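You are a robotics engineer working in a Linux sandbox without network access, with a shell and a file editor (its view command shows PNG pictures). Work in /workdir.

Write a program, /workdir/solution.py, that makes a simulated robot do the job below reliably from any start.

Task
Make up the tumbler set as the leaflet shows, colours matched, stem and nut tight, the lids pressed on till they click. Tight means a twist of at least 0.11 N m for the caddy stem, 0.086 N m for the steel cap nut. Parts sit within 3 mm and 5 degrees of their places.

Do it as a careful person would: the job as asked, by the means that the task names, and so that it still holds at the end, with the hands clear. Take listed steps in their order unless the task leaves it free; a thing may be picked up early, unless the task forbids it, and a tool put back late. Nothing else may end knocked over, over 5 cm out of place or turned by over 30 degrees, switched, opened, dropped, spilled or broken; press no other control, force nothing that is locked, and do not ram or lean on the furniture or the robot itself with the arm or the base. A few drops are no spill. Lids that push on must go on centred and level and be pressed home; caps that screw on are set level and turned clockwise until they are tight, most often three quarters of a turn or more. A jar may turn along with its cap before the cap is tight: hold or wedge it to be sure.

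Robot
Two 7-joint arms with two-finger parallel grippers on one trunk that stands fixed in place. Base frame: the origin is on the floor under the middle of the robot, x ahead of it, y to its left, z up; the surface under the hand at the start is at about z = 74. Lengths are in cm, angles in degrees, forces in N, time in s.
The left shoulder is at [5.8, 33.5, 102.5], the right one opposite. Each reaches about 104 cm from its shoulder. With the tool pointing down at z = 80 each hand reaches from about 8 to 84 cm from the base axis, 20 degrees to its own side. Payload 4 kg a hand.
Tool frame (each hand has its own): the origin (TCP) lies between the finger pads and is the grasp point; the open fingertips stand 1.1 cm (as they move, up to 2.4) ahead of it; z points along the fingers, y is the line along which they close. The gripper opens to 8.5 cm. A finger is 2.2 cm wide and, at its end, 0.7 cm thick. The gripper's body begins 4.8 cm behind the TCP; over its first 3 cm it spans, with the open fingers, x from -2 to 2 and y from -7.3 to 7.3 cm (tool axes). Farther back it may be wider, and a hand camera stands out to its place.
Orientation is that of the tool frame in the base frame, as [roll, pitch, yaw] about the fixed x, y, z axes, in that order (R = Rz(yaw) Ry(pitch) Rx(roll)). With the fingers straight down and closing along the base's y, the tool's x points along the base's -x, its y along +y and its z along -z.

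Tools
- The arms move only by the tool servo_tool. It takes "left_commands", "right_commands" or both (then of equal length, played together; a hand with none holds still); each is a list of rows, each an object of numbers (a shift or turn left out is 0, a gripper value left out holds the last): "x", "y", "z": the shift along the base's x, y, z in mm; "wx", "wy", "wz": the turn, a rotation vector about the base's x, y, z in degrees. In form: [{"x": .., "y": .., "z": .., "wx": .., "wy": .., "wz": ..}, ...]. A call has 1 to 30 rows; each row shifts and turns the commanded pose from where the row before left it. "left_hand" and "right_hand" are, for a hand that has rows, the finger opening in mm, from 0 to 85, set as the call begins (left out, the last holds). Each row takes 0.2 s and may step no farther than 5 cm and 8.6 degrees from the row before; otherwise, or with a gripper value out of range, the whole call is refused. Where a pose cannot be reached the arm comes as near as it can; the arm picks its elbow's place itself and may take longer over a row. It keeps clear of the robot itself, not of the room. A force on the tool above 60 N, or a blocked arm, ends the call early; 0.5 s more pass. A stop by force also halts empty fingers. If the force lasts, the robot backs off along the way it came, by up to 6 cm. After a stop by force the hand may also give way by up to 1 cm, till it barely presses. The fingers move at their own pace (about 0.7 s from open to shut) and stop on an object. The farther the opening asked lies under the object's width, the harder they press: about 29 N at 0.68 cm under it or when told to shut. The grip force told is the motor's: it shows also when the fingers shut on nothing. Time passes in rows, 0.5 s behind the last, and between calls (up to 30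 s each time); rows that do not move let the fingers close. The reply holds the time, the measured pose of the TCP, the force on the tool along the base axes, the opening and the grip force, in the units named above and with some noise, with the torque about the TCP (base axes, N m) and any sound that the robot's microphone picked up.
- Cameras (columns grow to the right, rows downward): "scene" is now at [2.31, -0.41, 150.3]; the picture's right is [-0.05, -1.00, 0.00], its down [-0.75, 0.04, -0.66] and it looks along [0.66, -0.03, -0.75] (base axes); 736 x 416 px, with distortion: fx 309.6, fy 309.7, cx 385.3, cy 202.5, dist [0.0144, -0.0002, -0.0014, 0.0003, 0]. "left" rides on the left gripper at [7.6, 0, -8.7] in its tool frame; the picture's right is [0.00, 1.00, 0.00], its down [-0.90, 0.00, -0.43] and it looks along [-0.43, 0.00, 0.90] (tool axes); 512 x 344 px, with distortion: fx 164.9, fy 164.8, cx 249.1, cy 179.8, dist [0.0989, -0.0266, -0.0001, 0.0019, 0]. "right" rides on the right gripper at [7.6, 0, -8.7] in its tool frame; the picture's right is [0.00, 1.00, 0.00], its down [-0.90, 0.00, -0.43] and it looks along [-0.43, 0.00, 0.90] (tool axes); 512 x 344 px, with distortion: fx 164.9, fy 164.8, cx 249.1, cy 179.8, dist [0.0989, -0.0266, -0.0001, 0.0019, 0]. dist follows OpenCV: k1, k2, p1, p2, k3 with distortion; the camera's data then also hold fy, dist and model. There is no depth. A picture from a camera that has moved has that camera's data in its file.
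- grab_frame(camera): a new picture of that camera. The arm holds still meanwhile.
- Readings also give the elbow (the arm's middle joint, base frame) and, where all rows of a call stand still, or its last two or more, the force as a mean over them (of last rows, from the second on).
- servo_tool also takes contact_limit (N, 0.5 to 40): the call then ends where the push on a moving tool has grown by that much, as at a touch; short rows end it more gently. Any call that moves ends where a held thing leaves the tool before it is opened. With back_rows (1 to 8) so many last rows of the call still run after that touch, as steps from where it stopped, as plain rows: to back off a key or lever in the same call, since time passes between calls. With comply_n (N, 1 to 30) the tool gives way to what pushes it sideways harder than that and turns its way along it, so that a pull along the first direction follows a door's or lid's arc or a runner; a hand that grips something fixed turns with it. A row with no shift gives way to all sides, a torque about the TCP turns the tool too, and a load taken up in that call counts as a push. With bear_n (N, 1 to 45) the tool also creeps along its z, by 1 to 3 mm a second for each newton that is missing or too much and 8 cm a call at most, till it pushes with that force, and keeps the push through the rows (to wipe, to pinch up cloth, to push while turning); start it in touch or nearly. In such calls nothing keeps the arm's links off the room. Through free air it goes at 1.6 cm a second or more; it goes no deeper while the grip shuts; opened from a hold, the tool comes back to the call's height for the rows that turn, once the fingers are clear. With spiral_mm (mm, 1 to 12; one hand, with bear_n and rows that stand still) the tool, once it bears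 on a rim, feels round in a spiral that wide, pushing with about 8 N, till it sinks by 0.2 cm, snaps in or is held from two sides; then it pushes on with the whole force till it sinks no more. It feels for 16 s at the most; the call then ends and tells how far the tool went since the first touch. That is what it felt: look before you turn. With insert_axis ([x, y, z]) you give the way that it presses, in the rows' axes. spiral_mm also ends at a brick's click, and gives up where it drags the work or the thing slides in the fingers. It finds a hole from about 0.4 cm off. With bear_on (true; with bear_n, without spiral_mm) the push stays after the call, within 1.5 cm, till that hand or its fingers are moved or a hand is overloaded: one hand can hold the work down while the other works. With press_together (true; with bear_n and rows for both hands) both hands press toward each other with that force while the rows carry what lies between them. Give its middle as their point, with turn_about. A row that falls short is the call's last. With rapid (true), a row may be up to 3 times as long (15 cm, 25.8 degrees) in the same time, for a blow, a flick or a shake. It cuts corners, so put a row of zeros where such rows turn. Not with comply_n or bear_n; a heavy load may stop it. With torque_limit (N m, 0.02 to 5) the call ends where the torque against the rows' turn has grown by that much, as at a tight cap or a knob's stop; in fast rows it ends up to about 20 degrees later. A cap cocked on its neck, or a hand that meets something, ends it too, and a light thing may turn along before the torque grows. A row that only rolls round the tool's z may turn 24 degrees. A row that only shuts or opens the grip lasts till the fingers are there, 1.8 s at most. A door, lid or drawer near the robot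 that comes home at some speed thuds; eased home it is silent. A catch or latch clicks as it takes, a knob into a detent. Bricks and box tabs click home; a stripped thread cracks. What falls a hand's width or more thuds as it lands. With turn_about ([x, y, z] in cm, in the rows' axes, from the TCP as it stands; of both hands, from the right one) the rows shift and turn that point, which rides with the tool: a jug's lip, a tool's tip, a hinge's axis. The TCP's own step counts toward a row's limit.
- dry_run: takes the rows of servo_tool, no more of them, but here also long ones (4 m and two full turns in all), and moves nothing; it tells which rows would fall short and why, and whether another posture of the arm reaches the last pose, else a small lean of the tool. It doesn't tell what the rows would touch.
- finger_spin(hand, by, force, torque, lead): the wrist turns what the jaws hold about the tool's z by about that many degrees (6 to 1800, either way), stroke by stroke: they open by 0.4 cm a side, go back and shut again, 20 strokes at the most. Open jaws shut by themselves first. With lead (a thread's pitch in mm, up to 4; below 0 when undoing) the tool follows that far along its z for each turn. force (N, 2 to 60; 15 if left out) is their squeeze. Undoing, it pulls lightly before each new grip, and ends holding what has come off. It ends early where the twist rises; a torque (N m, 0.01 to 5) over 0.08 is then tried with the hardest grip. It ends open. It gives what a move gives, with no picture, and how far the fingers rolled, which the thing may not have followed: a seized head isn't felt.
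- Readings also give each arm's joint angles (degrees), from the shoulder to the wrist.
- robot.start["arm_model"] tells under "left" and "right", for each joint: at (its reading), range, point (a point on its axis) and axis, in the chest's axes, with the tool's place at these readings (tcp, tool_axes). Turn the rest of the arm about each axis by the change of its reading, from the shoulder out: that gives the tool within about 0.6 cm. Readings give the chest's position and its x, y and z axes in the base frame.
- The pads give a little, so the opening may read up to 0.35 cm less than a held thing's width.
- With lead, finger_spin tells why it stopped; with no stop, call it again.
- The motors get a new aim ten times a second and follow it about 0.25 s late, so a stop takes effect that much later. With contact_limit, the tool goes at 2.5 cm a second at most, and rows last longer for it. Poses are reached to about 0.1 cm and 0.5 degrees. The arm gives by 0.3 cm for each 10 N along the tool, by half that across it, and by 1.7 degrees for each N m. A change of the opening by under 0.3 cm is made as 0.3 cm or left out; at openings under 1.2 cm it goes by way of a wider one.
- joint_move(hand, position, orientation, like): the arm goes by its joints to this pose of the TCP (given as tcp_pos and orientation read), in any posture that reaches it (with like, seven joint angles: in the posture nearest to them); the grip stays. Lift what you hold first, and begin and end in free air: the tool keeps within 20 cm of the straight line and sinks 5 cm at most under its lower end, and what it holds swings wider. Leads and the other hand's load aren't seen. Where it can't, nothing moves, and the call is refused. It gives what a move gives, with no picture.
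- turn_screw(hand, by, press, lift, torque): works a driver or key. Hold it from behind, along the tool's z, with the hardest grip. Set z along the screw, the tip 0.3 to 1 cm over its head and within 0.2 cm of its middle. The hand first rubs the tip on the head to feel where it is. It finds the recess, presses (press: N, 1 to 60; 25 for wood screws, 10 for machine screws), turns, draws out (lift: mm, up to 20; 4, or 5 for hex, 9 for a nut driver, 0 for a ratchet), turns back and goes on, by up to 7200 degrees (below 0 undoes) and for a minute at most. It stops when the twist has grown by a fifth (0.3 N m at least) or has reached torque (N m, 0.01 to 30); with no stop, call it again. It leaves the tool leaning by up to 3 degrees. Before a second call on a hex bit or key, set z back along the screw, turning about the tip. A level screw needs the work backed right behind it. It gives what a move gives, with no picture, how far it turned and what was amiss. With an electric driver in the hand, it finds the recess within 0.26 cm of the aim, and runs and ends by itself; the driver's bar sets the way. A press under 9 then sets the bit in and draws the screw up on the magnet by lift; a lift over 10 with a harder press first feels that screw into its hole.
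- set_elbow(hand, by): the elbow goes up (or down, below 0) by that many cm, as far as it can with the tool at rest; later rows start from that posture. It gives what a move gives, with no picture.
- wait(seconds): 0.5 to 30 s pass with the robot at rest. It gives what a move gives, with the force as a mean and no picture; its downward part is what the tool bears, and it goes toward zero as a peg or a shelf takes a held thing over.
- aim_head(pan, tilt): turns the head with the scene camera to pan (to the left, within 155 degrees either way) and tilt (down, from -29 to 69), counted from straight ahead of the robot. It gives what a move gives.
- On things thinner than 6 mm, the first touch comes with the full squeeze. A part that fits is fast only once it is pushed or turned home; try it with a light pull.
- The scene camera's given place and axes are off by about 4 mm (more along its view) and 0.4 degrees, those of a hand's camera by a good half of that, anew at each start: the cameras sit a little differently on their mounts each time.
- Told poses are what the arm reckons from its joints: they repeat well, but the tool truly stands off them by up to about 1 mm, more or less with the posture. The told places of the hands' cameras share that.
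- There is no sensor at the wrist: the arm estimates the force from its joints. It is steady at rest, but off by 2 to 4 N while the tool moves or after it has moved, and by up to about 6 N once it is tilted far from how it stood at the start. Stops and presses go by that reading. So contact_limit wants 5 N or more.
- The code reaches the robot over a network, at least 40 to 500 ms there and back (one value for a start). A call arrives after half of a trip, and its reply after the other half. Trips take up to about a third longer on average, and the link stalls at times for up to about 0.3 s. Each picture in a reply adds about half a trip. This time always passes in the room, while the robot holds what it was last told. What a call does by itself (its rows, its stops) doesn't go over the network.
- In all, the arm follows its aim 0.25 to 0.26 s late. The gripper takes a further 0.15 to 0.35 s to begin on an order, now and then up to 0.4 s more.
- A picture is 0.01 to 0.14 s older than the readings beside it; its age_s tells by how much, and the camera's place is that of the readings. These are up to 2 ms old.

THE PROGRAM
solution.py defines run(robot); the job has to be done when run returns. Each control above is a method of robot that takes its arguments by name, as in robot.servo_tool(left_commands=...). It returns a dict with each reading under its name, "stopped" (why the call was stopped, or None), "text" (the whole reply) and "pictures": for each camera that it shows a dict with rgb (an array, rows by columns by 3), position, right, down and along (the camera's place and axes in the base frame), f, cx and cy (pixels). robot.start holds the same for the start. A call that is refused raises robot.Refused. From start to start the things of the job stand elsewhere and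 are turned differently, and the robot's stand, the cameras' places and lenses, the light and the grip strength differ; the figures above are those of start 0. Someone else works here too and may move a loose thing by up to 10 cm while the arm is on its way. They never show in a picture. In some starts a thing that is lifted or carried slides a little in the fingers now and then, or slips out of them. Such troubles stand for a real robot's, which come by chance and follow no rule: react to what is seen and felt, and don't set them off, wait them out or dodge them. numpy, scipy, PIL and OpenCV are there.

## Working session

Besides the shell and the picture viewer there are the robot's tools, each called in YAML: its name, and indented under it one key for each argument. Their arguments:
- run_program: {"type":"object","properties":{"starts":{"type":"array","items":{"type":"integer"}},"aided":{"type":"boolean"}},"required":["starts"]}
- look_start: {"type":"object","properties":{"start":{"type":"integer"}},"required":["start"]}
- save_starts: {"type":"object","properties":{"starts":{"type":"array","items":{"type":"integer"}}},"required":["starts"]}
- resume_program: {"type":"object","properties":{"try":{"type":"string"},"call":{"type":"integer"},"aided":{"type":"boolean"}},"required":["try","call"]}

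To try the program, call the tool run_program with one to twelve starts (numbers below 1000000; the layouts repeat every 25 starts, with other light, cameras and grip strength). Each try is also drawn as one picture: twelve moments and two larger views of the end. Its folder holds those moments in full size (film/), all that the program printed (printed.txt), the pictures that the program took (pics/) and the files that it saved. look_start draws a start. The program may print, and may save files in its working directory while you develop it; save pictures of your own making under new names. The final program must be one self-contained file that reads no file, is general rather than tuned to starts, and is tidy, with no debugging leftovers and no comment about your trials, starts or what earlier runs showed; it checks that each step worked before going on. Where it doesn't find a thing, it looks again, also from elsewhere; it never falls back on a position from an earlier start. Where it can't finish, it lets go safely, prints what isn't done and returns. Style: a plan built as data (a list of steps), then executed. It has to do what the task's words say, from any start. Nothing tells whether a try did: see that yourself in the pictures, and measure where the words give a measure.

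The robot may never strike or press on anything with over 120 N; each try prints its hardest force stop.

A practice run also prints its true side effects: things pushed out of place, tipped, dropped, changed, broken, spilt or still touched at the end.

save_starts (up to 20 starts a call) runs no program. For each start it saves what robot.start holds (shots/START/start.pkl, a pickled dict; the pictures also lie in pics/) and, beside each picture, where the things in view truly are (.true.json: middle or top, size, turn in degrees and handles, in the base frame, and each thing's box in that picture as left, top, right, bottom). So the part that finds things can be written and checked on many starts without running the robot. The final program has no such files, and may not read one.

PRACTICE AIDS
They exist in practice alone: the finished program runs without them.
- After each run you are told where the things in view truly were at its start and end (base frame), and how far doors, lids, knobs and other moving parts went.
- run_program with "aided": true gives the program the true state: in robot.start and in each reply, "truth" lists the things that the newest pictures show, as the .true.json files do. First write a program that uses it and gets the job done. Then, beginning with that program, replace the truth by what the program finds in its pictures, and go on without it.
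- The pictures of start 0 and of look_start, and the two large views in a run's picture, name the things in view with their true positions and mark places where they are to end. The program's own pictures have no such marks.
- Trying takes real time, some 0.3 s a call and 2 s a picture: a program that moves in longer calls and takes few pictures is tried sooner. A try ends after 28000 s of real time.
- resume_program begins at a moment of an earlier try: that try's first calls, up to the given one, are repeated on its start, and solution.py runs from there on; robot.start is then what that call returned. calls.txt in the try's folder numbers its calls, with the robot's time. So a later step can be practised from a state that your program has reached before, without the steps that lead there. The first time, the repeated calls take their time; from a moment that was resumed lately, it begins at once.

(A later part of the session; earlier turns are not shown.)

```bash
cd /workdir; cat src/60_job.py
```

```text
# ----------------------------------------------------------------------------------------------
# How the parts are handled
# ----------------------------------------------------------------------------------------------

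@dataclass(frozen=True)
class Fitting:
    """How a kind of part is held and where it goes.

    The jaws take it by `diameter`, or by up to `give` less, between the heights `lowest` and `top`, with one of the
    `leans`. When fitted, its foot is `seat` above the caddy's top, having gone `depth` into or over the part of the
    kind `base`. Until it is screwed or pressed home, it stands `proud` of its seat.
    """
    diameter: float
    lowest: float
    top: float
    leans: tuple
    seat: float
    depth: float
    base: str = None
    proud: float = 0.0
    give: float = 0.0

    def hold_at(self, height, bite, lean):
        """The part's pose in the tool frame when the fingertips go `bite` past a height on its axis."""
        return Stance.aimed(UP * height, tip_reach(self.diameter) - bite, 0, lean).pose.inverse()

    def hold(self, lean):
        """The usual hold at a lean."""
        tips = self.lowest + 1.1 * abs(math.sin(math.radians(lean)))
        bite = min(1.5, (self.top - tips) / 2 / math.cos(math.radians(lean)))
        return self.hold_at(tips + bite * math.cos(math.radians(lean)), bite, lean)

    def odd_holds(self, part):
        """For each lean and height, the holds that get enough of the part between the pads, as (worth, hold)."""
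        ends = [z for radius, *ends in part.shape.sections if radius > part.shape.radius - 0.25 for z in ends]
        bottom, top, tip = min(ends), max(ends), tip_reach(self.diameter)
        core, skin = UP * np.arange(bottom + 0.05, top, 0.1)[:, None], replace(part, pose=Pose(np.zeros(3))).skin()
        levels = [(bottom + top) / 2 + steps(1, 0.33)] if top - bottom < 3 else np.arange(top - 1.8, 1.5, -2.7)[:, None]
        for lean, heights in product(steps(180 if part.pose.tilt > 110 else 130, 10), levels):
            holds = []
            for height, bite in grid(heights, BITES):
                hold = self.hold_at(height, bite, lean)
                along, _, ahead = hold.place(core).T
                pinched = (abs(along) < 1.0) & (ahead < tip - 0.15) & (ahead > tip - 3)
                if (pinched.sum() > 3 and hold.place(skin)[:, 2].min() > -4.3
                        and any(clears(part, hold, sign * part.pose.tilt) for sign in (1, -1))):
                    firm = min(0.1 * pinched.sum(), 1.6) + 0.6 * min(tip - ahead[pinched].mean(), 1.3)
                    holds.append((firm - 0.3 * abs(along[pinched].mean()) - abs(lean) / 60
                                  - abs(height - (bottom + top) / 2) / 15, hold))
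            yield sorted(holds, key=lambda entry: -entry[0])

    def serves(self, hold):
        """Whether a hold is fit for putting the part in: it leans about as usual and leaves the foot free."""
        lowest = hold.local(hand_corners(self.diameter)[:8])[:, 2].min()
        return (min(self.leans) - 14 < lean_of(hold) < max(self.leans) + 8
                and lowest > min(self.lowest, self.depth) - 0.3)


FITTINGS = {
    "stem": Fitting(1.8, 11.7, 15.0, (0, 8, 15, 25), -0.1, 1.2, proud=0.5),
    "grip": Fitting(4.4, 0.3, 1.8, (0, 10, 20), 14.9, 2.9, "stem"),
    "nut": Fitting(1.94, 0.4, 1.3, (0,), 16.7, 1.1, "stem", proud=0.6),
    "boot": Fitting(5.0, 1.2, 2.6, (12, 18, 24), -1.0, 1.0, give=1.6),
    "tumbler": Fitting(4.2, 6.5, 9.5, (10, 18, 26, 0), -0.6, 2.2, "boot"),
    "lid": Fitting(4.4, 0.65, 1.7, (0, 8, 15, 22), 8.2, 0.7, "tumbler", proud=0.1),
    "straw": Fitting(1.2, 11.0, 14.2, (20, 10, 30, 0, -10, 40, 55), -0.1, 10.0, "lid", give=0.4),
}
BITES = (1.3, 0.9, 0.45, 0.2, -0.1, -0.35, -0.6)
THREADS = {"stem": (0.125, 1330), "nut": (0.1, 2030)}  # pitch, and the degrees for which the thread surely runs free
SCREW_PRESS = 8.0
STROKE, LONG_STEP, SHORT_STEP = 270.0, 90.0, 16.0
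CUP_PRESSES, LID_TOUCHES, LID_PRESSES = (12, 20), (5, 8, 12), (20, 30, 38, 45)
PRESSING_WIDTH = 1.3
# Where else to aim after a miss, along and across the pads.
MISSES = ((0, 0), (0, 0), (-0.15, 0), (0.15, 0), (0, 0.15), (0, -0.15), (-0.33, 0), (0, 0), (0.33, 0),
          (-0.25, 0.17), (-0.25, -0.17), (0.25, 0.17), (0.25, -0.17), (-0.5, 0), (0.5, 0))
SLACK, TIGHT_SLACK = 1.8, 1.0
LIFT = 4.0
DRAGS, DRAG_PRESS = (5.0, 3.0, 1.8), 6.0
HOVER = 1.5
CLEAR_HEIGHT = 90.0
ELBOW_ROOM = 14.0
PARKED = (42.0, 52.0, 104.0)
PARKED_JOINTS = (-75, 34, -79, 89, 33, 84, 130)
USUAL_ROLL = 130.0
WORKING_X = 58.0
CALIBRATION_VIEWS = ((12, 0, 5), (5, 0, 30), (7, 55, 10), (7, 110, 0))


def reaches(room, arm, stances, width, rise, target, roll=USUAL_ROLL):
    """Those of the stances to which a hand can come down by `rise`, as (merit, stance), the best first.

    A good one has room round the hand and within its reach, shows the target to the camera, and is near the `roll`.
    """
    found = []
    for stance in stances:
        if abs(stance.lean) > 85 or abs(stance.bank) > 31:
            continue
        ease = min(arm.chain.ease(stance), arm.chain.ease(stance.raised(rise + 1)))
        if ease > 0 and abs(arm.chain.roll(stance)) < 162:
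            gaps = np.array([room.hand_gap(stance.raised(height), width) for height in np.linspace(0, rise, 4)])
            gap, above_floor = gaps.min(axis=0)
            if gap > 0.3 and above_floor > 0.12:
                sight = room.in_sight(target + 2 * ring(8), stance.raised(rise).pose.place(arm.seat.pos))
                strain = abs(arm.chain.roll(stance) - roll) / 700 + abs(stance.bank) / 30
                strain += sum(stance.raised(rise).apart(bump) < 5 for bump in arm.bumps)
                found.append((min(gap, 1.6) + 0.15 * min(ease, 4) + sight - strain, stance))
    return sorted(found, key=lambda entry: -entry[0])


def pressing_stances(point, width, leans):
    """Stances all round that have the fingertips on a point; their lower edge, if the hand leans."""
    stances = [Stance.aimed(point, tip_reach(width), azimuth, lean) for lean in leans for azimuth in range(0, 360, 10)]
    return [stance.shifted(-1.1 * np.sign(stance.lean) * stance.pose.rot[:, 0]) for stance in stances]


def opening(part):
    """How wide the jaws come for a part: narrowly if it has been studied, since it may lie close to something."""
    return FITTINGS[part.kind].diameter + (TIGHT_SLACK if part.studied else SLACK)


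def clears(part, hold, tilt):
    """Whether the hand stays off a level surface on which the held part rests at a tilt."""
    stance = Stance.holding(hold, part.shape.resting(np.zeros(3), 0, tilt), 0)
    return abs(stance.lean) < 75 and stance.pose.place(hand_corners(FITTINGS[part.kind].diameter))[:, 2].min() > 0.08


def resting_sides(part):
    """The sides on which a part may be set down, the most useful first."""
    return ("side", "foot") if part.kind == "straw" else ("foot", "side", "head")


def landing_tilts(part, hold, side):
    """The tilts from which a held part drops onto its foot, side or head, chosen to spare the hand a steep lean.

    A slender part is set down squarely, and on its foot only if the camera sees its length.
    """
    lean, middle, slender = abs(lean_of(hold)), part.shape.height / 2, part.shape.slender
    tipping = max(math.degrees(math.atan2(radius, middle - bottom))
                  for radius, bottom, _ in part.shape.sections if bottom < middle)
    if side == "foot" and slender:
        tilts = [0.0] if lean_of(hold) > -25 else []
    elif side == "foot":
        tilts = sorted({np.clip(lean - 32, 0, share * tipping) for share in (0.45, 0.85)})
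    elif side == "side":
        tilts = [part.shape.lying if slender else np.clip(lean - 50, 75, 105)] if lean > (35 if slender else 65) else []
    else:
        tilts = [180.0] if lean > 145 else []
    return [-math.copysign(tilt, lean_of(hold)) for tilt in tilts]


class Job:
    def __init__(self, robot):
        self.link = Link(robot)
        self.arms = [Arm(self.link, side) for side in ("left", "right")]
        self.bench = Bench()
        self.failed_calibrations = 0

    # -- moving about

    def way(self, arm, choices, rise):
        """The corners of a free way to `rise` above the first of the stances that a hand can get to, or None."""
        room, goals = self.bench.room(arm.load), [stance.raised(rise) for stance in choices]
        goals = [goal for goal in goals
                 if arm.chain.ease(goal) > 0 and abs(arm.chain.roll(goal)) < 166 and room.gap(arm.hand, goal) > 0.05]
        return next(filter(None, (room.route(arm.hand, Stance.of(arm.aim), goal) for goal in goals[:4])), None)

    def go(self, arm, choices, rise=0.0):
        """Take a hand to `rise` above the first of the stances that it can get to; returns that stance."""
        for other in self.arms:
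            if other is not arm or other.flipped and not other.load:
                self.park(other)
        corners = self.way(arm, choices, rise)
        LOG("route", arm.side, corners and [c.values.round().astype(int).tolist() for c in corners])
        if corners is None:
            raise Trouble(f"the {arm.side} hand finds no free way")
        arm.sweep(corners)
        arm.settle(corners[-1], within=0.3)
        return arm.near_turn(corners[-1].raised(-rise))

    def park(self, arm):
        """Take a hand aside, out of the other's way and the scene camera's view, and into its usual posture."""
        def follow_route(goal):
            corners = self.bench.room(arm.load).route(arm.hand, Stance.of(arm.aim), goal)
            if corners:
                arm.sweep(corners)

        parked = Stance(np.array(PARKED) * [1, arm.chain.outward, 1], 180 + 45 * arm.chain.outward, 0)
        if arm.flipped and arm.pose.pos[2] < 99:
            follow_route(replace(arm.stance, pos=np.r_[arm.pose.pos[:2] - [3, 0], PARKED[2]], lean=0, bank=0))
        elif not arm.flipped and np.linalg.norm(arm.pose.pos - parked.pos) > 3:
            follow_route(parked)
        if arm.flipped or np.linalg.norm(arm.pose.pos - parked.pos) > 3:
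            if arm.pose.pos[2] < 99:
                raise Trouble(f"the {arm.side} hand finds no way aside")
            arm.swing_to(parked, PARKED_JOINTS)

    def set_jaws(self, arm, widths, stance):
        """Set an empty hand to the first of some openings for which there is room, both here and at a stance."""
        room = self.bench.room()
        for width in widths:
            if all(min(room.hand_gap(at, width)) > 0.25 for at in (arm.stance, stance)):
                return arm.jaws(width)

    def nearest_arm(self, place):
        return min(self.arms, key=lambda arm: flat(arm.pose.pos - place))

    def arm_for(self, place):
        """The arm that holds something, else the one on whose side a place is."""
        return min(self.arms, key=lambda arm: (not arm.load, flat(arm.chain.shoulder - place)))

    # -- looking over the table

    def scene_view(self):
        for arm in self.arms:
            self.park(arm)
        return View(self.link.picture("scene"))

    def survey(self):
        """Take in the whole table from the head; if the caddy does not show from there, the hands look for it."""
        bench = self.bench = Bench()
        view = self.scene_view()
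        if not (bench.place_caddy(view) or any(bench.place_caddy(self.look_down(arm, 0.0)) for arm in self.arms)):
            raise Trouble("the caddy is not to be seen")
        for arm in self.arms:
            tray = find_tray(view, bench.caddy, arm.chain.outward)
            if tray:
                bench.trays[arm.side] = tray
        bench.place_holders(view)
        bench.search(view)
        bench.fill_stands()

    def calibrate(self, arm):
        """Find how the hand's camera sits on its mount, from several views of the caddy's rings."""
        caddy, views, higher = self.bench.caddy, [], self.failed_calibrations % 3
        inward = unit((arm.chain.shoulder - caddy.pose.pos) * [1, 1, 0])
        for height, swing, lean in CALIBRATION_VIEWS:
            above, azimuth = caddy.pose.pos + UP * (height + higher), 180 + arm.chain.outward * swing
            self.go(arm, [Stance(above + back * inward, azimuth, lean) for back in (2, 5, 8, 11)])
            views.append(arm.look())
        fit = measure_mount(views, caddy)
        LOG("calibrate", arm.side, fit.pose.pos - caddy.pose.pos, round(fit.support, 2))
        if fit.support < 0.8:
            self.failed_calibrations += 1
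            raise Trouble("the caddy's rings are not where they were seen")
        arm.mount, arm.balance = views[0].told.inverse() @ views[0].pose, views[0].balance
        return Pose(np.r_[fit.pose.pos[:2], CADDY_TOP], turn(UP * fit.pose.yaw))

    def look_down(self, arm, y):
        """A view of the table from high above a place along it."""
        self.go(arm, [Stance(np.array([x, y + aside * arm.chain.outward, 100.0]), 180 + 15 * arm.chain.outward, 12)
                      for aside, x in grid([0, 8, 16], [63, 58, 53])])
        return arm.look()

    def look_over(self, arm):
        """Look down on an arm's side of the table and place what stands there."""
        bench = self.bench
        tray = bench.trays.get(arm.side)
        middle = tray.pos[1] if tray else bench.caddy.pose.pos[1] + 28 * arm.chain.outward
        view = self.look_down(arm, middle)
        tray = find_tray(view, bench.caddy, arm.chain.outward)
        if tray:
            bench.trays[arm.side] = tray
            bench.place_holders(view)
        for part in bench.loose():
            if part.kind not in ("straw", "pin") and not part.studied and abs(part.pose.pos[1] - middle) < 30:
                bench.sighted(view, bench.identify(view, part), 1.8)
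        bench.note_moves(view)
        bench.search(view)
        return view

    def get_bearings(self):
        """Find the kit, calibrate the hand cameras on it, and draw the caddy near."""
        left, right = self.arms
        self.survey()
        bench, pose = self.bench, self.calibrate(right)
        shift = pose.pos - bench.caddy.pose.pos
        for part in bench.loose():
            part.pose = part.pose.shifted(shift)
        bench.trays = {side: tray.shifted(shift) for side, tray in bench.trays.items()}
        bench.caddy.pose = pose
        view = self.look_over(right)
        bench.fill_stands()
        bench.part("nut").pose = bench.glinting(view)
        self.draw_caddy_near(right)
        self.calibrate(left)
        self.look_over(left)
        LOG("missing", [part.name for part in bench.parts if part.pose is None])

    def check_caddy(self, arm):
        view = arm.look()
        if not self.bench.caddy_sighted(view):
            raise Trouble("the caddy is not where it was")
        return view

    def draw_caddy_near(self, arm):
        """Pinch the wood between the near wells and slide the caddy to where the hands reach over it upright."""
        caddy = self.bench.caddy

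        def pinch():
            return Stance.aimed(caddy.pose.place([-4.4, 0, -0.7]), tip_reach(4.1), 180 + caddy.pose.yaw, lean)
< truncated lines 304-774 >
...it=5)
        part.pose = arm.pose @ arm.hold
        self.let_go(arm, np.r_[part.pose.pos[:2], spot[2]] if abs(tilt) < 30 and part.kind != "nut" else None)
        arm.rise(LIFT)

    # -- fitting

    def fitted(self, kind, well):
        """The part of a kind that is fitted at a well, or in the middle if that is None."""
        caddy = self.bench.caddy
        middle = caddy.pose.pos if well is None else caddy.pose.place(WELLS[well])
        return next((part for part in caddy.parts if part.kind == kind and flat(part.pose.pos - middle) < 2), None)

    def seat(self, kind, well):
        """Where the foot of a part is to end."""
        fitting, caddy = FITTINGS[kind], self.bench.caddy
        if fitting.base in SNUG:
            base = self.fitted(fitting.base, well)
            middle = base.pose.place(UP * (fitting.seat + fitting.depth - FITTINGS[base.kind].seat))
        else:
            middle = caddy.pose.pos if well is None else caddy.pose.place(WELLS[well])
        return np.r_[middle[:2], CADDY_TOP + fitting.seat]

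    def part_for(self, kind, well):
        """The loose part that belongs at a well; of the straws, one that is in hand or astray, else the leftmost."""
        bench = self.bench
        if kind != "straw":
            return bench.part(kind, None if well is None else bench.caddy.colours[well])
        straws = [straw for straw in bench.of_kind(kind) if straw not in bench.caddy.parts]
        return max(straws, key=lambda straw: (any(arm.load is straw for arm in self.arms),
                                              straw.studied or straw in bench.lost(),
                                              straw.pose.pos[1] if straw.pose else -math.inf))

    def measure_fitted(self, view, part, spread):
        """Measure a fitted part near its pose; returns whether it shows there."""
        freedom = Freedom((spread, spread, spread, 0.5, 0.5, 0.001))
        fit = measure([view], part, part.pose, freedom, self.bench.things(part), search=spread)
        LOG("fitted", part.name, fit.pose.pos - part.pose.pos, round(fit.pose.tilt, 1), round(fit.support, 2), fit.points, low=fit.support < 0.55 or np.linalg.norm(fit.pose.pos - part.pose.pos) > 0.25)
        if fit.good:
            part.pose = fit.pose
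        return fit.good

    def find_foot(self, arm, lid, azimuth):
        """Hold a straw just over a lid, beside the hole, to see how it has swung between the pads."""
        straw, foot = arm.load, Pose(lid.pose.place(UP * (lid.shape.height + 0.5)) + turn(UP * azimuth) @ [0.6, 1.1, 0])
        for _ in range(4):
            arm.settle(Stance.holding(arm.hold, foot, azimuth), 0.15)
            view = arm.look()
            pose = measure_foot(view, straw, lid)
            arm.hold = view.hand[0].inverse() @ pose
            LOG("foot", (pose.pos - straw.pose.pos) @ turn(UP * azimuth), round(lean_of(arm.hold)), low=True)
            if flat(pose.pos - straw.pose.pos) < 0.35:
                break

    def line_up(self, arm, well, azimuth, miss):
        """Measure the held part and its seat; returns the stance that has it on that seat, off by `miss`."""
        part, fitting, view = arm.load, FITTINGS[arm.load.kind], arm.look()
        base = fitting.base and self.fitted(fitting.base, well)
        self.measure_load(arm, view, slid=True)
        if fitting.base in CUPS and self.bench.knocked_out(view, base):
            raise Trouble(f"the {base.name} has left its seat")
        if not self.bench.caddy_sighted(view):
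            raise Trouble("the caddy is not where it was")
        if fitting.base in SNUG:
            self.measure_fitted(view, base, 0.08)
        if part.kind == "straw" and part.studied:
            self.find_foot(arm, base, azimuth)
        return Stance.holding(arm.hold, Pose(self.seat(part.kind, well) + turn(UP * azimuth)[:, :2] @ miss), azimuth)

    def touch_down(self, arm, seated):
        """Come to rest just over the seat, and go down from there until the held part touches.

        The camera does not show whether a slender part has slid along its length, so that feels its way from the start.
        """
        fitting = FITTINGS[arm.load.kind]
        over, entered = seated.raised(fitting.depth + 0.4), seated.raised(max(fitting.depth - 1.0, fitting.proud - 0.5))
        if arm.load.shape.slender and arm.glide(over, 0.15, contact_limit=7)["stopped"]:
            return
        arm.settle(over)
        if not arm.glide(entered, 0.15, contact_limit=6)["stopped"] and fitting.depth > 1.5:
            arm.glide(seated.raised(-0.4), 0.4, contact_limit=6)

    def lower(self, arm, seated):
        """Lower the held part onto its seat; returns whether it went in, and if not, lifts it again.

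        The grip has so little play on the rod that it may have to feel for it. A cup that has begun to go in and
        binds is pushed on, since it would take a boot along if it were lifted. A part that meets nothing has missed,
        except for a straw, which would have met the lid. One that stops above the seat's rim has slid by that much.
        """
        def short():
            return arm.pose.pos[2] - seated.pos[2] - fitting.proud

        part, fitting = arm.load, FITTINGS[arm.load.kind]
        self.touch_down(arm, seated)
        if part.kind == "grip" and short() > 0.8:
            arm.stay(2, bear_n=8, spiral_mm=8, insert_axis=[0, 0, -1])
        for force in CUP_PRESSES if part.kind in CUPS else ():
            if 0.25 < short() < fitting.depth - 0.22:
                LOG("push on", part.name, round(short(), 2), force, low=True)
                arm.stay(8, bear_n=force, insert_axis=[0, 0, -1])
        LOG("lower", part.name, round(short(), 2), low=not -0.2 < short() < 0.2)
        rim = fitting.depth - fitting.proud
        least, most = (-math.inf, 3.0) if part.kind == "straw" else (-0.3, min(rim / 2, 0.8))
        if least < short() < most:
            return True
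        if part.shape.slender and short() > rim + 0.2:
            arm.hold = arm.hold @ Pose(UP * (rim - short()))
        arm.rise(max(rim - short(), 0) + HOVER)
        return False

    def insert(self, arm, well, rise):
        """Take the held part to its seat, leave it there, and see that it is in."""
        part = arm.load
        leaving = self.leavings(arm, part, arm.hold, self.seat(part.kind, well), rise, roll=arm.read("joint angles")[6])
        azimuth = self.go(arm, [stance for _, stance in leaving], rise).azimuth
        if not any(self.lower(arm, self.line_up(arm, well, azimuth, miss)) for miss in MISSES):
            self.put_down(arm)
            raise Trouble(f"the {part.name} does not go in")
        self.let_go(arm, self.seat(part.kind, well) + UP * FITTINGS[part.kind].proud)
        arm.rise(3.0)
        if part.kind != "nut" and not self.measure_fitted(arm.look(), part, 0.15):
            part.lose()
            raise Trouble(f"the {part.name} is not in its seat")

    def fit(self, kind, well=None):
        """Bring a part to its seat; if the part that it goes into has been knocked out, that one first."""
        part, rise, base = self.part_for(kind, well), FITTINGS[kind].depth + HOVER, FITTINGS[kind].base
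        if base and not self.fitted(base, well):
            self.fit(base, well)
        arm = self.fetch(part, self.seat(kind, well), rise)
        if arm:
            self.insert(arm, well, rise)
        self.bench.caddy.parts.append(part)

    def press_lid(self, well):
        """Press on the middle of a lid with the fingertips until it clicks."""
        lid = self.fitted("lid", well)
        arm = self.nearest_arm(lid.pose.pos)
        top = lid.pose.place(UP * lid.shape.height)
        stances = pressing_stances(top, PRESSING_WIDTH, (0, 8, 16))
        room = self.bench.room(lid, self.fitted("tumbler", well))
        found = reaches(room, arm, stances, PRESSING_WIDTH, 2.0, top, arm.read("joint angles")[6])
        arm.jaws(PRESSING_WIDTH)
        found = sorted(found, key=lambda entry: 0.04 * entry[1].lean - entry[0])
        stance = self.go(arm, [entry[1] for entry in found], 2.0)
        self.check_caddy(arm)
        stance = stance.shifted(lid.pose.place(UP * lid.shape.height) - top)
        arm.settle(stance.raised(0.6), 0.15)
        for touch in LID_TOUCHES:
            arm.glide(stance.raised(-0.5), 0.15, contact_limit=touch)
            short = arm.pose.pos[2] - stance.pos[2]
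            if short < 0.4:
                break
        for force in LID_PRESSES if abs(short) < 0.4 else ():
            if lid.clicked:
                break
            lid.clicked = "snap" in arm.stay(4, bear_n=force, insert_axis=[0, 0, -1])["text"]
            LOG("press", lid.name, round(short, 2), force, arm.read("force"), lid.clicked, low=lid.clicked)
        arm.rise(3.0)
        if not lid.clicked:
            raise Trouble(f"the {lid.name} does not click")

    # -- screwing

    def regrip(self, arm, part):
        """Wind the open hand back, and take the part on the caddy's middle again, upright and pressing on it."""
        def stance(rise):
            foot = self.bench.caddy.pose.pos + UP * (fitting.seat + rise)
            return Stance.holding(fitting.hold(0), Pose(foot), arm.stance.azimuth)

        fitting = FITTINGS[part.kind]
        arm.glide(stance(1.1 + fitting.proud))
        arm.spin(150 + arm.chain.outward * arm.read("joint angles")[6])
        self.check_caddy(arm)
        arm.settle(stance(0.1))
        arm.spin(-8)
        arm.jaws(0)
        if arm.width < fitting.diameter - 0.5:
            self.bench.caddy.parts.remove(part)
            part.pose, part.last_seen = None, self.bench.caddy.pose.pos
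        if abs(arm.width - fitting.diameter) > 0.3:
            arm.jaws(fitting.diameter + SLACK)
            raise Trouble(f"the {part.name} is not on its thread")
        arm.stay(3, bear_n=SCREW_PRESS)

    def stroke(self, arm, part):
        """Turn the held part clockwise, in short steps once the thread's free run is over, until something else gives.

        Returns how far the hand turned and what gave: "caddy" if that turned along, "grip" if the jaws slipped
        (at which the hand sinks faster than the thread), else None.
        """
        caddy, fitting, (pitch, free_run) = self.bench.caddy, FITTINGS[part.kind], THREADS[part.kind]
        yaw, turned, heights = caddy.pose.yaw, 0.0, [arm.pose.pos[2]]
        while turned < STROKE - SHORT_STEP:
            step = np.clip(free_run - part.turned, SHORT_STEP, min(LONG_STEP, STROKE - turned))
            azimuth = arm.stance.azimuth
            arm.spin(-step, bear_n=SCREW_PRESS, torque_limit=0.5)
            step_made = max((azimuth - arm.stance.azimuth + 10) % 360 - 10, 5)
            turned, part.turned = turned + step_made, part.turned + step_made
            heights = (heights[-5:] if step == SHORT_STEP else heights[-1:]) + [arm.pose.pos[2] + pitch * turned / 360]
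            proud = max(fitting.proud - pitch * part.turned / 360, 0)
            part.pose = Pose(caddy.pose.pos + UP * (fitting.seat + proud))
            self.check_caddy(arm)
            LOG("   turned", round(part.turned), round(heights[0] - heights[-1], 2), round(wrap(yaw - caddy.pose.yaw), 1), arm.read("wrist_torque")[2], arm.width, arm.read("grasp_force"))
            if wrap(yaw - caddy.pose.yaw) > 4:
                return turned, "caddy"
            if heights[0] - heights[-1] > (0.1 if step == SHORT_STEP else 0.2):
                return turned, "grip"
        return turned, None

    def screw_down(self, kind):
        """Turn a part on its thread until it is tight.

        The wrist's torque reading is too rough to tell. But it takes about twice the asked twist to make the
        pressed-down caddy turn along, or to make the hardest grip slip; a slip counts once it comes again at once.
        """
        if not self.fitted(kind, None):
            self.fit(kind)
        part, fitting, slipped = self.fitted(kind, None), FITTINGS[kind], False
        if part.pose.pos[0] > WORKING_X + 4:
            self.draw_caddy_near(self.nearest_arm(part.pose.pos))
        stances = [Stance.holding(fitting.hold(0), Pose(part.pose.pos), azimuth) for azimuth in range(0, 360, 30)]
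        arm = max(self.arms, key=lambda arm: min(arm.chain.ease(stances[0].raised(3)), 2)
                  - flat(arm.pose.pos - part.pose.pos) / 100)
        arm.jaws(fitting.diameter + SLACK)
        if flat(arm.pose.pos - part.pose.pos) > 2:
            self.go(arm, sorted(stances, key=lambda stance: abs(arm.chain.roll(stance))), LIFT)
        for _ in range(16):
            self.regrip(arm, part)
            turned, gave = self.stroke(arm, part)
            arm.jaws(fitting.diameter + SLACK)
            arm.rise(1.0)
            LOG("stroke", kind, round(part.turned), gave, low=gave)
            if gave == "caddy" or gave and slipped and turned < 7 * SHORT_STEP:
                break
            slipped = gave == "grip"
        else:
            raise Trouble(f"the {kind} does not get tight")
        arm.rise(3.0)
        if part.turned < THREADS[kind][1]:
            raise Trouble(f"the {kind} binds before it is down on its seat")
        part.pose = Pose(self.seat(kind, None))

    # -- getting clear

    def back_off(self):
        """Let go of anything that is not a load, and lift the hands clear; high if it is not known where a thing is."""
        for arm in self.arms:
            arm.aim = arm.pose
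            if not arm.load and arm.read("grasp_force") > 5 and arm.width > 0.2:
                arm.jaws(min(arm.width + SLACK, OPEN))
            if self.bench.room(arm.load).gap(arm.hand, arm.stance) < 1.5 and arm.chain.ease(arm.stance.raised(3)) > 0:
                arm.rise(3.0)
            roll = arm.read("joint angles")[6]
            unwound = replace(arm.stance, azimuth=arm.stance.azimuth + arm.chain.outward * math.copysign(30, roll))
            if abs(roll) > 168 and self.bench.room(arm.load).gap(arm.hand, unwound) > 1.0:
                arm.glide(unwound)
            rise = CLEAR_HEIGHT - arm.pose.pos[2]
            if (self.bench.lost() or self.bench.caddy.missed) and rise > 1:
                self.go(arm, [Stance.of(arm.aim).raised(share * rise) for share in (1, 0.7, 0.4, 0)])

    def recover(self, trouble):
        """Get ready to try a step again; if a hand was held up, things are not where they were thought to be."""
        self.back_off()
        if self.bench.caddy.missed:
            self.find_caddy_again()
        if isinstance(trouble, Blocked) and all(arm.mount for arm in self.arms):
            for arm in self.arms:
                self.look_over(arm)

    def withdraw(self):
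        """Let go, set down whatever a hand still carries, and take both hands aside."""
        self.back_off()
        for arm in self.arms:
            if arm.load:
                self.put_down(arm)
        for arm in self.arms:
            self.park(arm)
```

```bash
cd /workdir; sed -n 300,560p src/60_job.py
```

```text
        caddy = self.bench.caddy

        def pinch():
            return Stance.aimed(caddy.pose.place([-4.4, 0, -0.7]), tip_reach(4.1), 180 + caddy.pose.yaw, lean)

        if caddy.pose.pos[0] < WORKING_X + 1.5:
            return
        lean = 20 if caddy.parts else 0
        arm.jaws(5.3)
        self.go(arm, [pinch()], LIFT)
        self.check_caddy(arm)
        stance, shift = pinch(), np.array([WORKING_X - caddy.pose.pos[0], 0, 0])
        arm.settle(stance.raised(1.5), 0.15)
        arm.glide(stance, 0.5, contact_limit=8)
        arm.jaws(3.3)
        arm.glide(stance.shifted(shift), 0.8)
        arm.jaws(5.3)
        caddy.move_to(caddy.pose.shifted(shift))
        arm.settle(stance.shifted(shift).raised(5), 0.3)
        self.check_caddy(arm)

    # -- finding what has gone from its place

    def lookouts(self, part):
        """Views of the table: from above where a part was last seen or the caddy, over each side, and from the head."""
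        place = self.bench.caddy.pose.pos if part.last_seen is None else part.last_seen
        yield self.look_down(self.arm_for(place), place[1])
        for arm in self.arms:
            yield self.look_over(arm)
        yield self.scene_view()

    def viewpoints(self, arm, place, azimuth, height):
        """Easy stances, about so high above a place, from which a hand sees it from about an azimuth; the best first.

        The lower the hand, the more it leans, so as to see things from the side.
        """
        stances = [Stance.aimed(place, (height + more) / math.cos(math.radians(lean)), azimuth + swing, lean)
                   for more, swing, lean in grid([0, 5, 10], steps(30, 15), steps(30, 15))]
        stances = [stance for stance in stances if arm.chain.ease(stance) > 1.5 and abs(arm.chain.roll(stance)) < 145]
        found = reaches(self.bench.room(), arm, stances, OPEN, 0, place)
        slant = 15 if height > 7 else 30
        found.sort(key=lambda entry: entry[1].pos[2] / 15 + abs(entry[1].lean - slant) / 80 - entry[0])
        return [stance for _, stance in found]

    def look_round(self, place, height):
        """The arm that best gets round a place, and its views from up to three sides."""
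        def sides_for(arm):
            sides = (self.viewpoints(arm, place, 180 + side * arm.chain.outward, height) for side in (0, 120, -120))
            return list(filter(None, sides))

        arm, sides = max(((arm, sides_for(arm)) for arm in self.arms),
                         key=lambda entry: len(entry[1]) - flat(entry[0].chain.shoulder - place) / 200)
        views = []
        for choices in sides:
            if self.way(arm, choices, 0):
                self.go(arm, choices)
                if arm.width < OPEN - 0.3:
                    arm.jaws(OPEN)
                views.append(arm.look())
        return arm, views

    def tell_ends(self, arm, part, views):
        """Make sure which end of a cup is open, if need be by looking along it, and put its pose right."""
        others = self.bench.things(part)
        for along in sorted((part.pose.axis, -part.pose.axis), key=lambda along: along[0]):
            if abs(top_is_open(views, part, others)) < 0.05:
                choices = self.viewpoints(arm, part.middle + along * part.shape.height / 2, bearing_of(along), 6)
                if choices:
                    self.go(arm, choices)
                    views.append(arm.look())
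        LOG("   ends", round(top_is_open(views, part, others), 2), len(views), low=True)
        if top_is_open(views, part, others) < 0:
            part.pose = measure_anyhow(views, part, [part.flipped], others).pose

    def study(self, part, place):
        """Measure the part at a place from several sides, however it lies; returns whether it is there."""
        guess, height, views = Pose(place), part.shape.height + 3, []
        for _ in range(2):
            arm, more = self.look_round(place, max(height, 6 if part.kind == "nut" else 8))
            views += more
            if not views:
                return False
            fit = self.bench.measure_fallen(views, part, place, guess)
            found = replace(part, pose=fit.pose)
            LOG("study", part.name, place, found.middle, fit.pose.axis, round(fit.support, 2), fit.points, len(views), low=True)
            if not fit.good or flat(found.middle - place) < 3.5 and part.kind != "straw":
                break
            guess, place = fit.pose, np.r_[found.middle[:2], place[2]]
            height = found.skin()[:, 2].max() + 4 - place[2]
        if not (fit.good and (fit.support > 0.55 or part.elusive) and self.bench.room().admits(found, views)):
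            return False
        part.pose, part.studied = fit.pose, True
        if part.kind in CUPS:
            self.tell_ends(arm, part, views)
        elif part.kind == "grip" and fit.pose.tilt > 90:
            part.pose = part.flipped
        return True

    def find(self, part, seat=None):
        """Look for a part that has no pose: on its seat if it was last seen over that, then wherever its colour shows.

        The nut may have stayed anywhere on the grip. It shows badly on its thread, but is felt there when gripped.
        """
        bench, tried = self.bench, []
        if seat is not None and part.last_seen is not None and part.last_seen[2] > seat[2]:
            apart = flat(part.last_seen - seat)
            if apart < (4 if part.kind == "nut" else 2) and self.study(part, seat):
                return
            if apart < 2 and part.kind == "nut":
                part.pose = Pose(seat + UP * FITTINGS[part.kind].proud)
                return
        for view in self.lookouts(part):
            bench.note_moves(view)
            for place in bench.likely_places(view, part):
                if part.pose is None and all(flat(place - other) > 3 for other in tried):
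                    tried.append(place)
                    self.study(part, place)
            if part.pose:
                return
        part.elusive = True

    def find_caddy_again(self):
        bench = self.bench
        view = self.look_down(self.arm_for(bench.caddy.pose.pos), bench.caddy.pose.pos[1])
        if not bench.caddy_sighted(view):
            before, found = bench.caddy.pose, find_caddy(view)
            bench.caddy.move_to(found.pose if found else before)
            if not bench.caddy_sighted(view):
                bench.caddy.move_to(before)
                raise Trouble("the caddy is not to be found")

    # -- picking up and putting down

    def reachable(self, arm, part, stances, width, place, rise, roll):
        """The stances at which a hand can take or leave a part on a place, as (merit, stance), the best first."""
        stacked = [other for other in self.bench.parts if other.pose and flat(other.pose.pos - place) < 1.0]
        return reaches(self.bench.room(part, *stacked), arm, stances, width, rise,
                       place + UP * min(FITTINGS[part.kind].top, rise), roll)

    def takings(self, arm, part, hold, pose, roll=USUAL_ROLL):
        """The reachable stances round its axis that get a hold on a part at a pose; those that failed count less."""
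        level = turn(UP * bearing_of(pose.axis)) @ turn([0, pose.tilt, 0])
        stances = [Stance.of(Pose(pose.pos, level @ turn(UP * spin)) @ hold.inverse()) for spin in range(0, 360, 10)]
        width = opening(replace(part, studied=part.studied and pose is part.pose))
        found = [(merit - sum(stance.apart(other) < 2.5 for other in part.fumbled), stance)
                 for merit, stance in self.reachable(arm, part, stances, width, pose.pos, LIFT, roll)]
        return sorted(found, key=lambda entry: -entry[0])

    def leavings(self, arm, part, hold, place, rise, tilt=0.0, roll=USUAL_ROLL):
        """The reachable stances in which a held part touches down on a place."""
        stances = [Stance.holding(hold, part.shape.resting(place, azimuth, tilt), azimuth)
                   for azimuth in range(0, 360, 10)]
        return self.reachable(arm, part, stances, FITTINGS[part.kind].diameter + SLACK, place, rise, roll)

    def landings(self, arm, part, hold, side):
        """The ways in which a hand can set a part down on one of its sides, as (free spot, tilt, stances).

        A part that is laid down does not point away from the robot, so that it can be stood up from there.
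        """
        def lies_well(stance):
            lying = part.shape.resting(spot + UP, bearing_of((stance.pose @ hold).axis), 90)
            return lying.axis[0] < 0.35 and room.part_gap(replace(part, pose=lying)) > 0.95

        room, tilts = self.bench.room(part), landing_tilts(part, hold, side)
        spots = self.free_spots(part, min(part.shape.height / 2, 4.5) if side == "side" else 0) if tilts else []
        for tilt, spot in product(tilts, spots[:20] + spots[20::6]):
            stances = [stance for _, stance in self.leavings(arm, part, hold, spot + 0.3 * UP, HOVER, tilt)
                       if side != "side" or lies_well(stance)]
            if side == "side" and part.shape.slender:
                yield from ((spot, tilt, [stance]) for stance in stances[::3])
            elif len(stances) > 1:
                yield spot, tilt, stances

    def free_spots(self, part, reach):
        """Level places with room for a part, or for a thing of some reach, those handiest for both arms first."""
        bench, room, reach = self.bench, self.bench.room(part), max(reach, part.shape.radius, 2.0)
        spots = grid(np.arange(52.0, 76, 2), bench.caddy.pose.pos[1] + np.arange(-44.0, 45, 2), [0])
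        spots[:, 2] = room.floor(spots)
        level = np.all([room.floor(spots + (reach + 1.5) * spoke) == spots[:, 2] for spoke in ring(12)], axis=0)
        tall = room.points[room.points[:, 2] > TRAY_RIM + 0.1]
        return sorted((spot for spot in spots[level & (spots[:, 2] <= TRAY_FLOOR)]
                       if flat(tall - spot).min() > reach + 2.5 and flat(room.points - spot).min() > reach + 1.5),
                      key=lambda spot: max(flat(spot - arm.chain.shoulder) for arm in self.arms))

    def can_carry(self, arm, part, hold, take, leave):
        hand = Hand(arm.chain, FITTINGS[part.kind].diameter, part, hold)
        return self.bench.room(part).route(hand, take.raised(LIFT), leave) is not None

    def choose_grasp(self, part, pose, goal, rise):
        """The arm, the hold and its stances that take a part from a pose straight to `rise` above a place; or None.

        It is a usual hold, unless the part is slender and has fallen over.
        """
        fitting, fallen, choices = FITTINGS[part.kind], part.shape.slender and pose.tilt > 20, []
        holds = [(-0.12 * rank, fitting.hold(lean)) for rank, lean in enumerate(fitting.leans)]
        if fallen:
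            holds += [(worth - 3, hold) for group in fitting.odd_holds(replace(part, pose=pose))
                      for worth, hold in group[:2] if fitting.serves(hold)]
        for arm, (worth, hold) in product(self.arms, holds):
            leaving = self.takings(arm, part, hold, pose) and self.leavings(arm, part, hold, goal, rise)
            taking = leaving and self.takings(arm, part, hold, pose, arm.chain.roll(leaving[0][1]))
            if len(taking) > (0 if fallen else 1) and len(leaving) > 1:
                choices.append((worth + taking[:2][-1][0] + leaving[1][0], arm, hold, taking, leaving[0][1]))
        for _, arm, hold, taking, leave in sorted(choices, key=lambda choice: -choice[0])[:4]:
            if self.can_carry(arm, part, hold, taking[0][1], leave.raised(rise)):
                return arm, hold, [stance for _, stance in taking]
        return None

    def best_taking(self, arm, part, holds):
        """The first of a few of these holds that a hand can get on a part, as (merit, arm, hold, stances); or None."""
        for worth, hold in holds[::len(holds) // 6 + 1]:
            taking = self.takings(arm, part, hold, part.pose)
            if taking:
                return worth + taking[0][0] - abs(taking[0][1].lean) / 90, arm, hold, [stance for _, stance in taking]
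        return None

    def choose_detour(self, part):
        """The arm, any hold and its stances that take a part to a free spot, if possible to stand there; or None."""
        fitting = FITTINGS[part.kind]
        usual, odd = [[(-lean / 80, fitting.hold(lean))] for lean in (0, 10, 20, 30)], list(fitting.odd_holds(part))
        for groups, side in [(groups, side) for side in resting_sides(part) for groups in (usual, odd)]:
            groups = [[(worth, hold) for worth, hold in holds
                       if any(clears(part, hold, tilt) for tilt in landing_tilts(part, hold, side))]
                      for holds in groups]
            choices = filter(None, (self.best_taking(arm, part, holds) for holds in groups for arm in self.arms))
            for _, arm, hold, stances in sorted(choices, key=lambda choice: -choice[0])[:12]:
                ends = (leavings[0].raised(HOVER) for *_, leavings in islice(self.landings(arm, part, hold, side), 2))
                if any(self.can_carry(arm, part, hold, stances[0], end) for end in ends):
                    return arm, hold, stances
        return None

    def sight_before_taking(self, arm, part):
        """Measure a part from just above; returns whether it is still at its place. If in doubt, it is lost."""
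        bench, view, before = self.bench, arm.look(), part.pose
        bench.note_moves(view, part)
        if part.studied:
            freedom = Freedom((0.2, 0.2, 0.05, 1, 1, 1), pivot=UP * part.shape.height / 2)
            fit = measure([view], part, before, freedom, bench.things(part))
            part.pose, seen = fit.pose if fit.good else before, fit.support > 0.3 or fit.points < 20
        elif part.kind == "straw":
            fit = measure([view], part, before, Freedom((1, 1, 0.001, 2, 2, 0.001)), bench.things(part), 0.5)
            part.pose, seen = fit.pose, fit.good
        else:
            support = bench.sighted(view, part) or bench.sighted(view, part, 11.0, 0.75)
            seen = support > (0 if part.kind == "nut" or flat(part.pose.pos - before.pos) > 1.0 else 0.5)
        LOG("sight", part.name, part.pose.pos - before.pos, round(part.pose.tilt, 1), round(locals().get("support") or locals().get("fit", Fit(0, 0, 0)).support, 2), low=flat(part.pose.pos - before.pos) > 0.6 or not seen)
        if not seen:
            part.lose()
        return seen and flat(part.pose.pos - before.pos) < 1.0

    def grip(self, arm, part, stance):
        """Come down to a stance and shut the jaws on a part; if that fails, the part has to be looked at again."""
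        fitting = FITTINGS[part.kind]
        try:
            arm.jaws(opening(part))
            arm.glide(stance.raised(0.5), 0.6, contact_limit=10)
            if arm.pose.pos[2] > stance.pos[2] + 0.9:
                raise Trouble(f"the fingers met something on their way to the {part.name}")
            arm.settle(stance)
            arm.jaws(0)
            LOG("grip", part.name, arm.side, stance.values, arm.width, arm.read("grasp_force"), low=part.studied)
```

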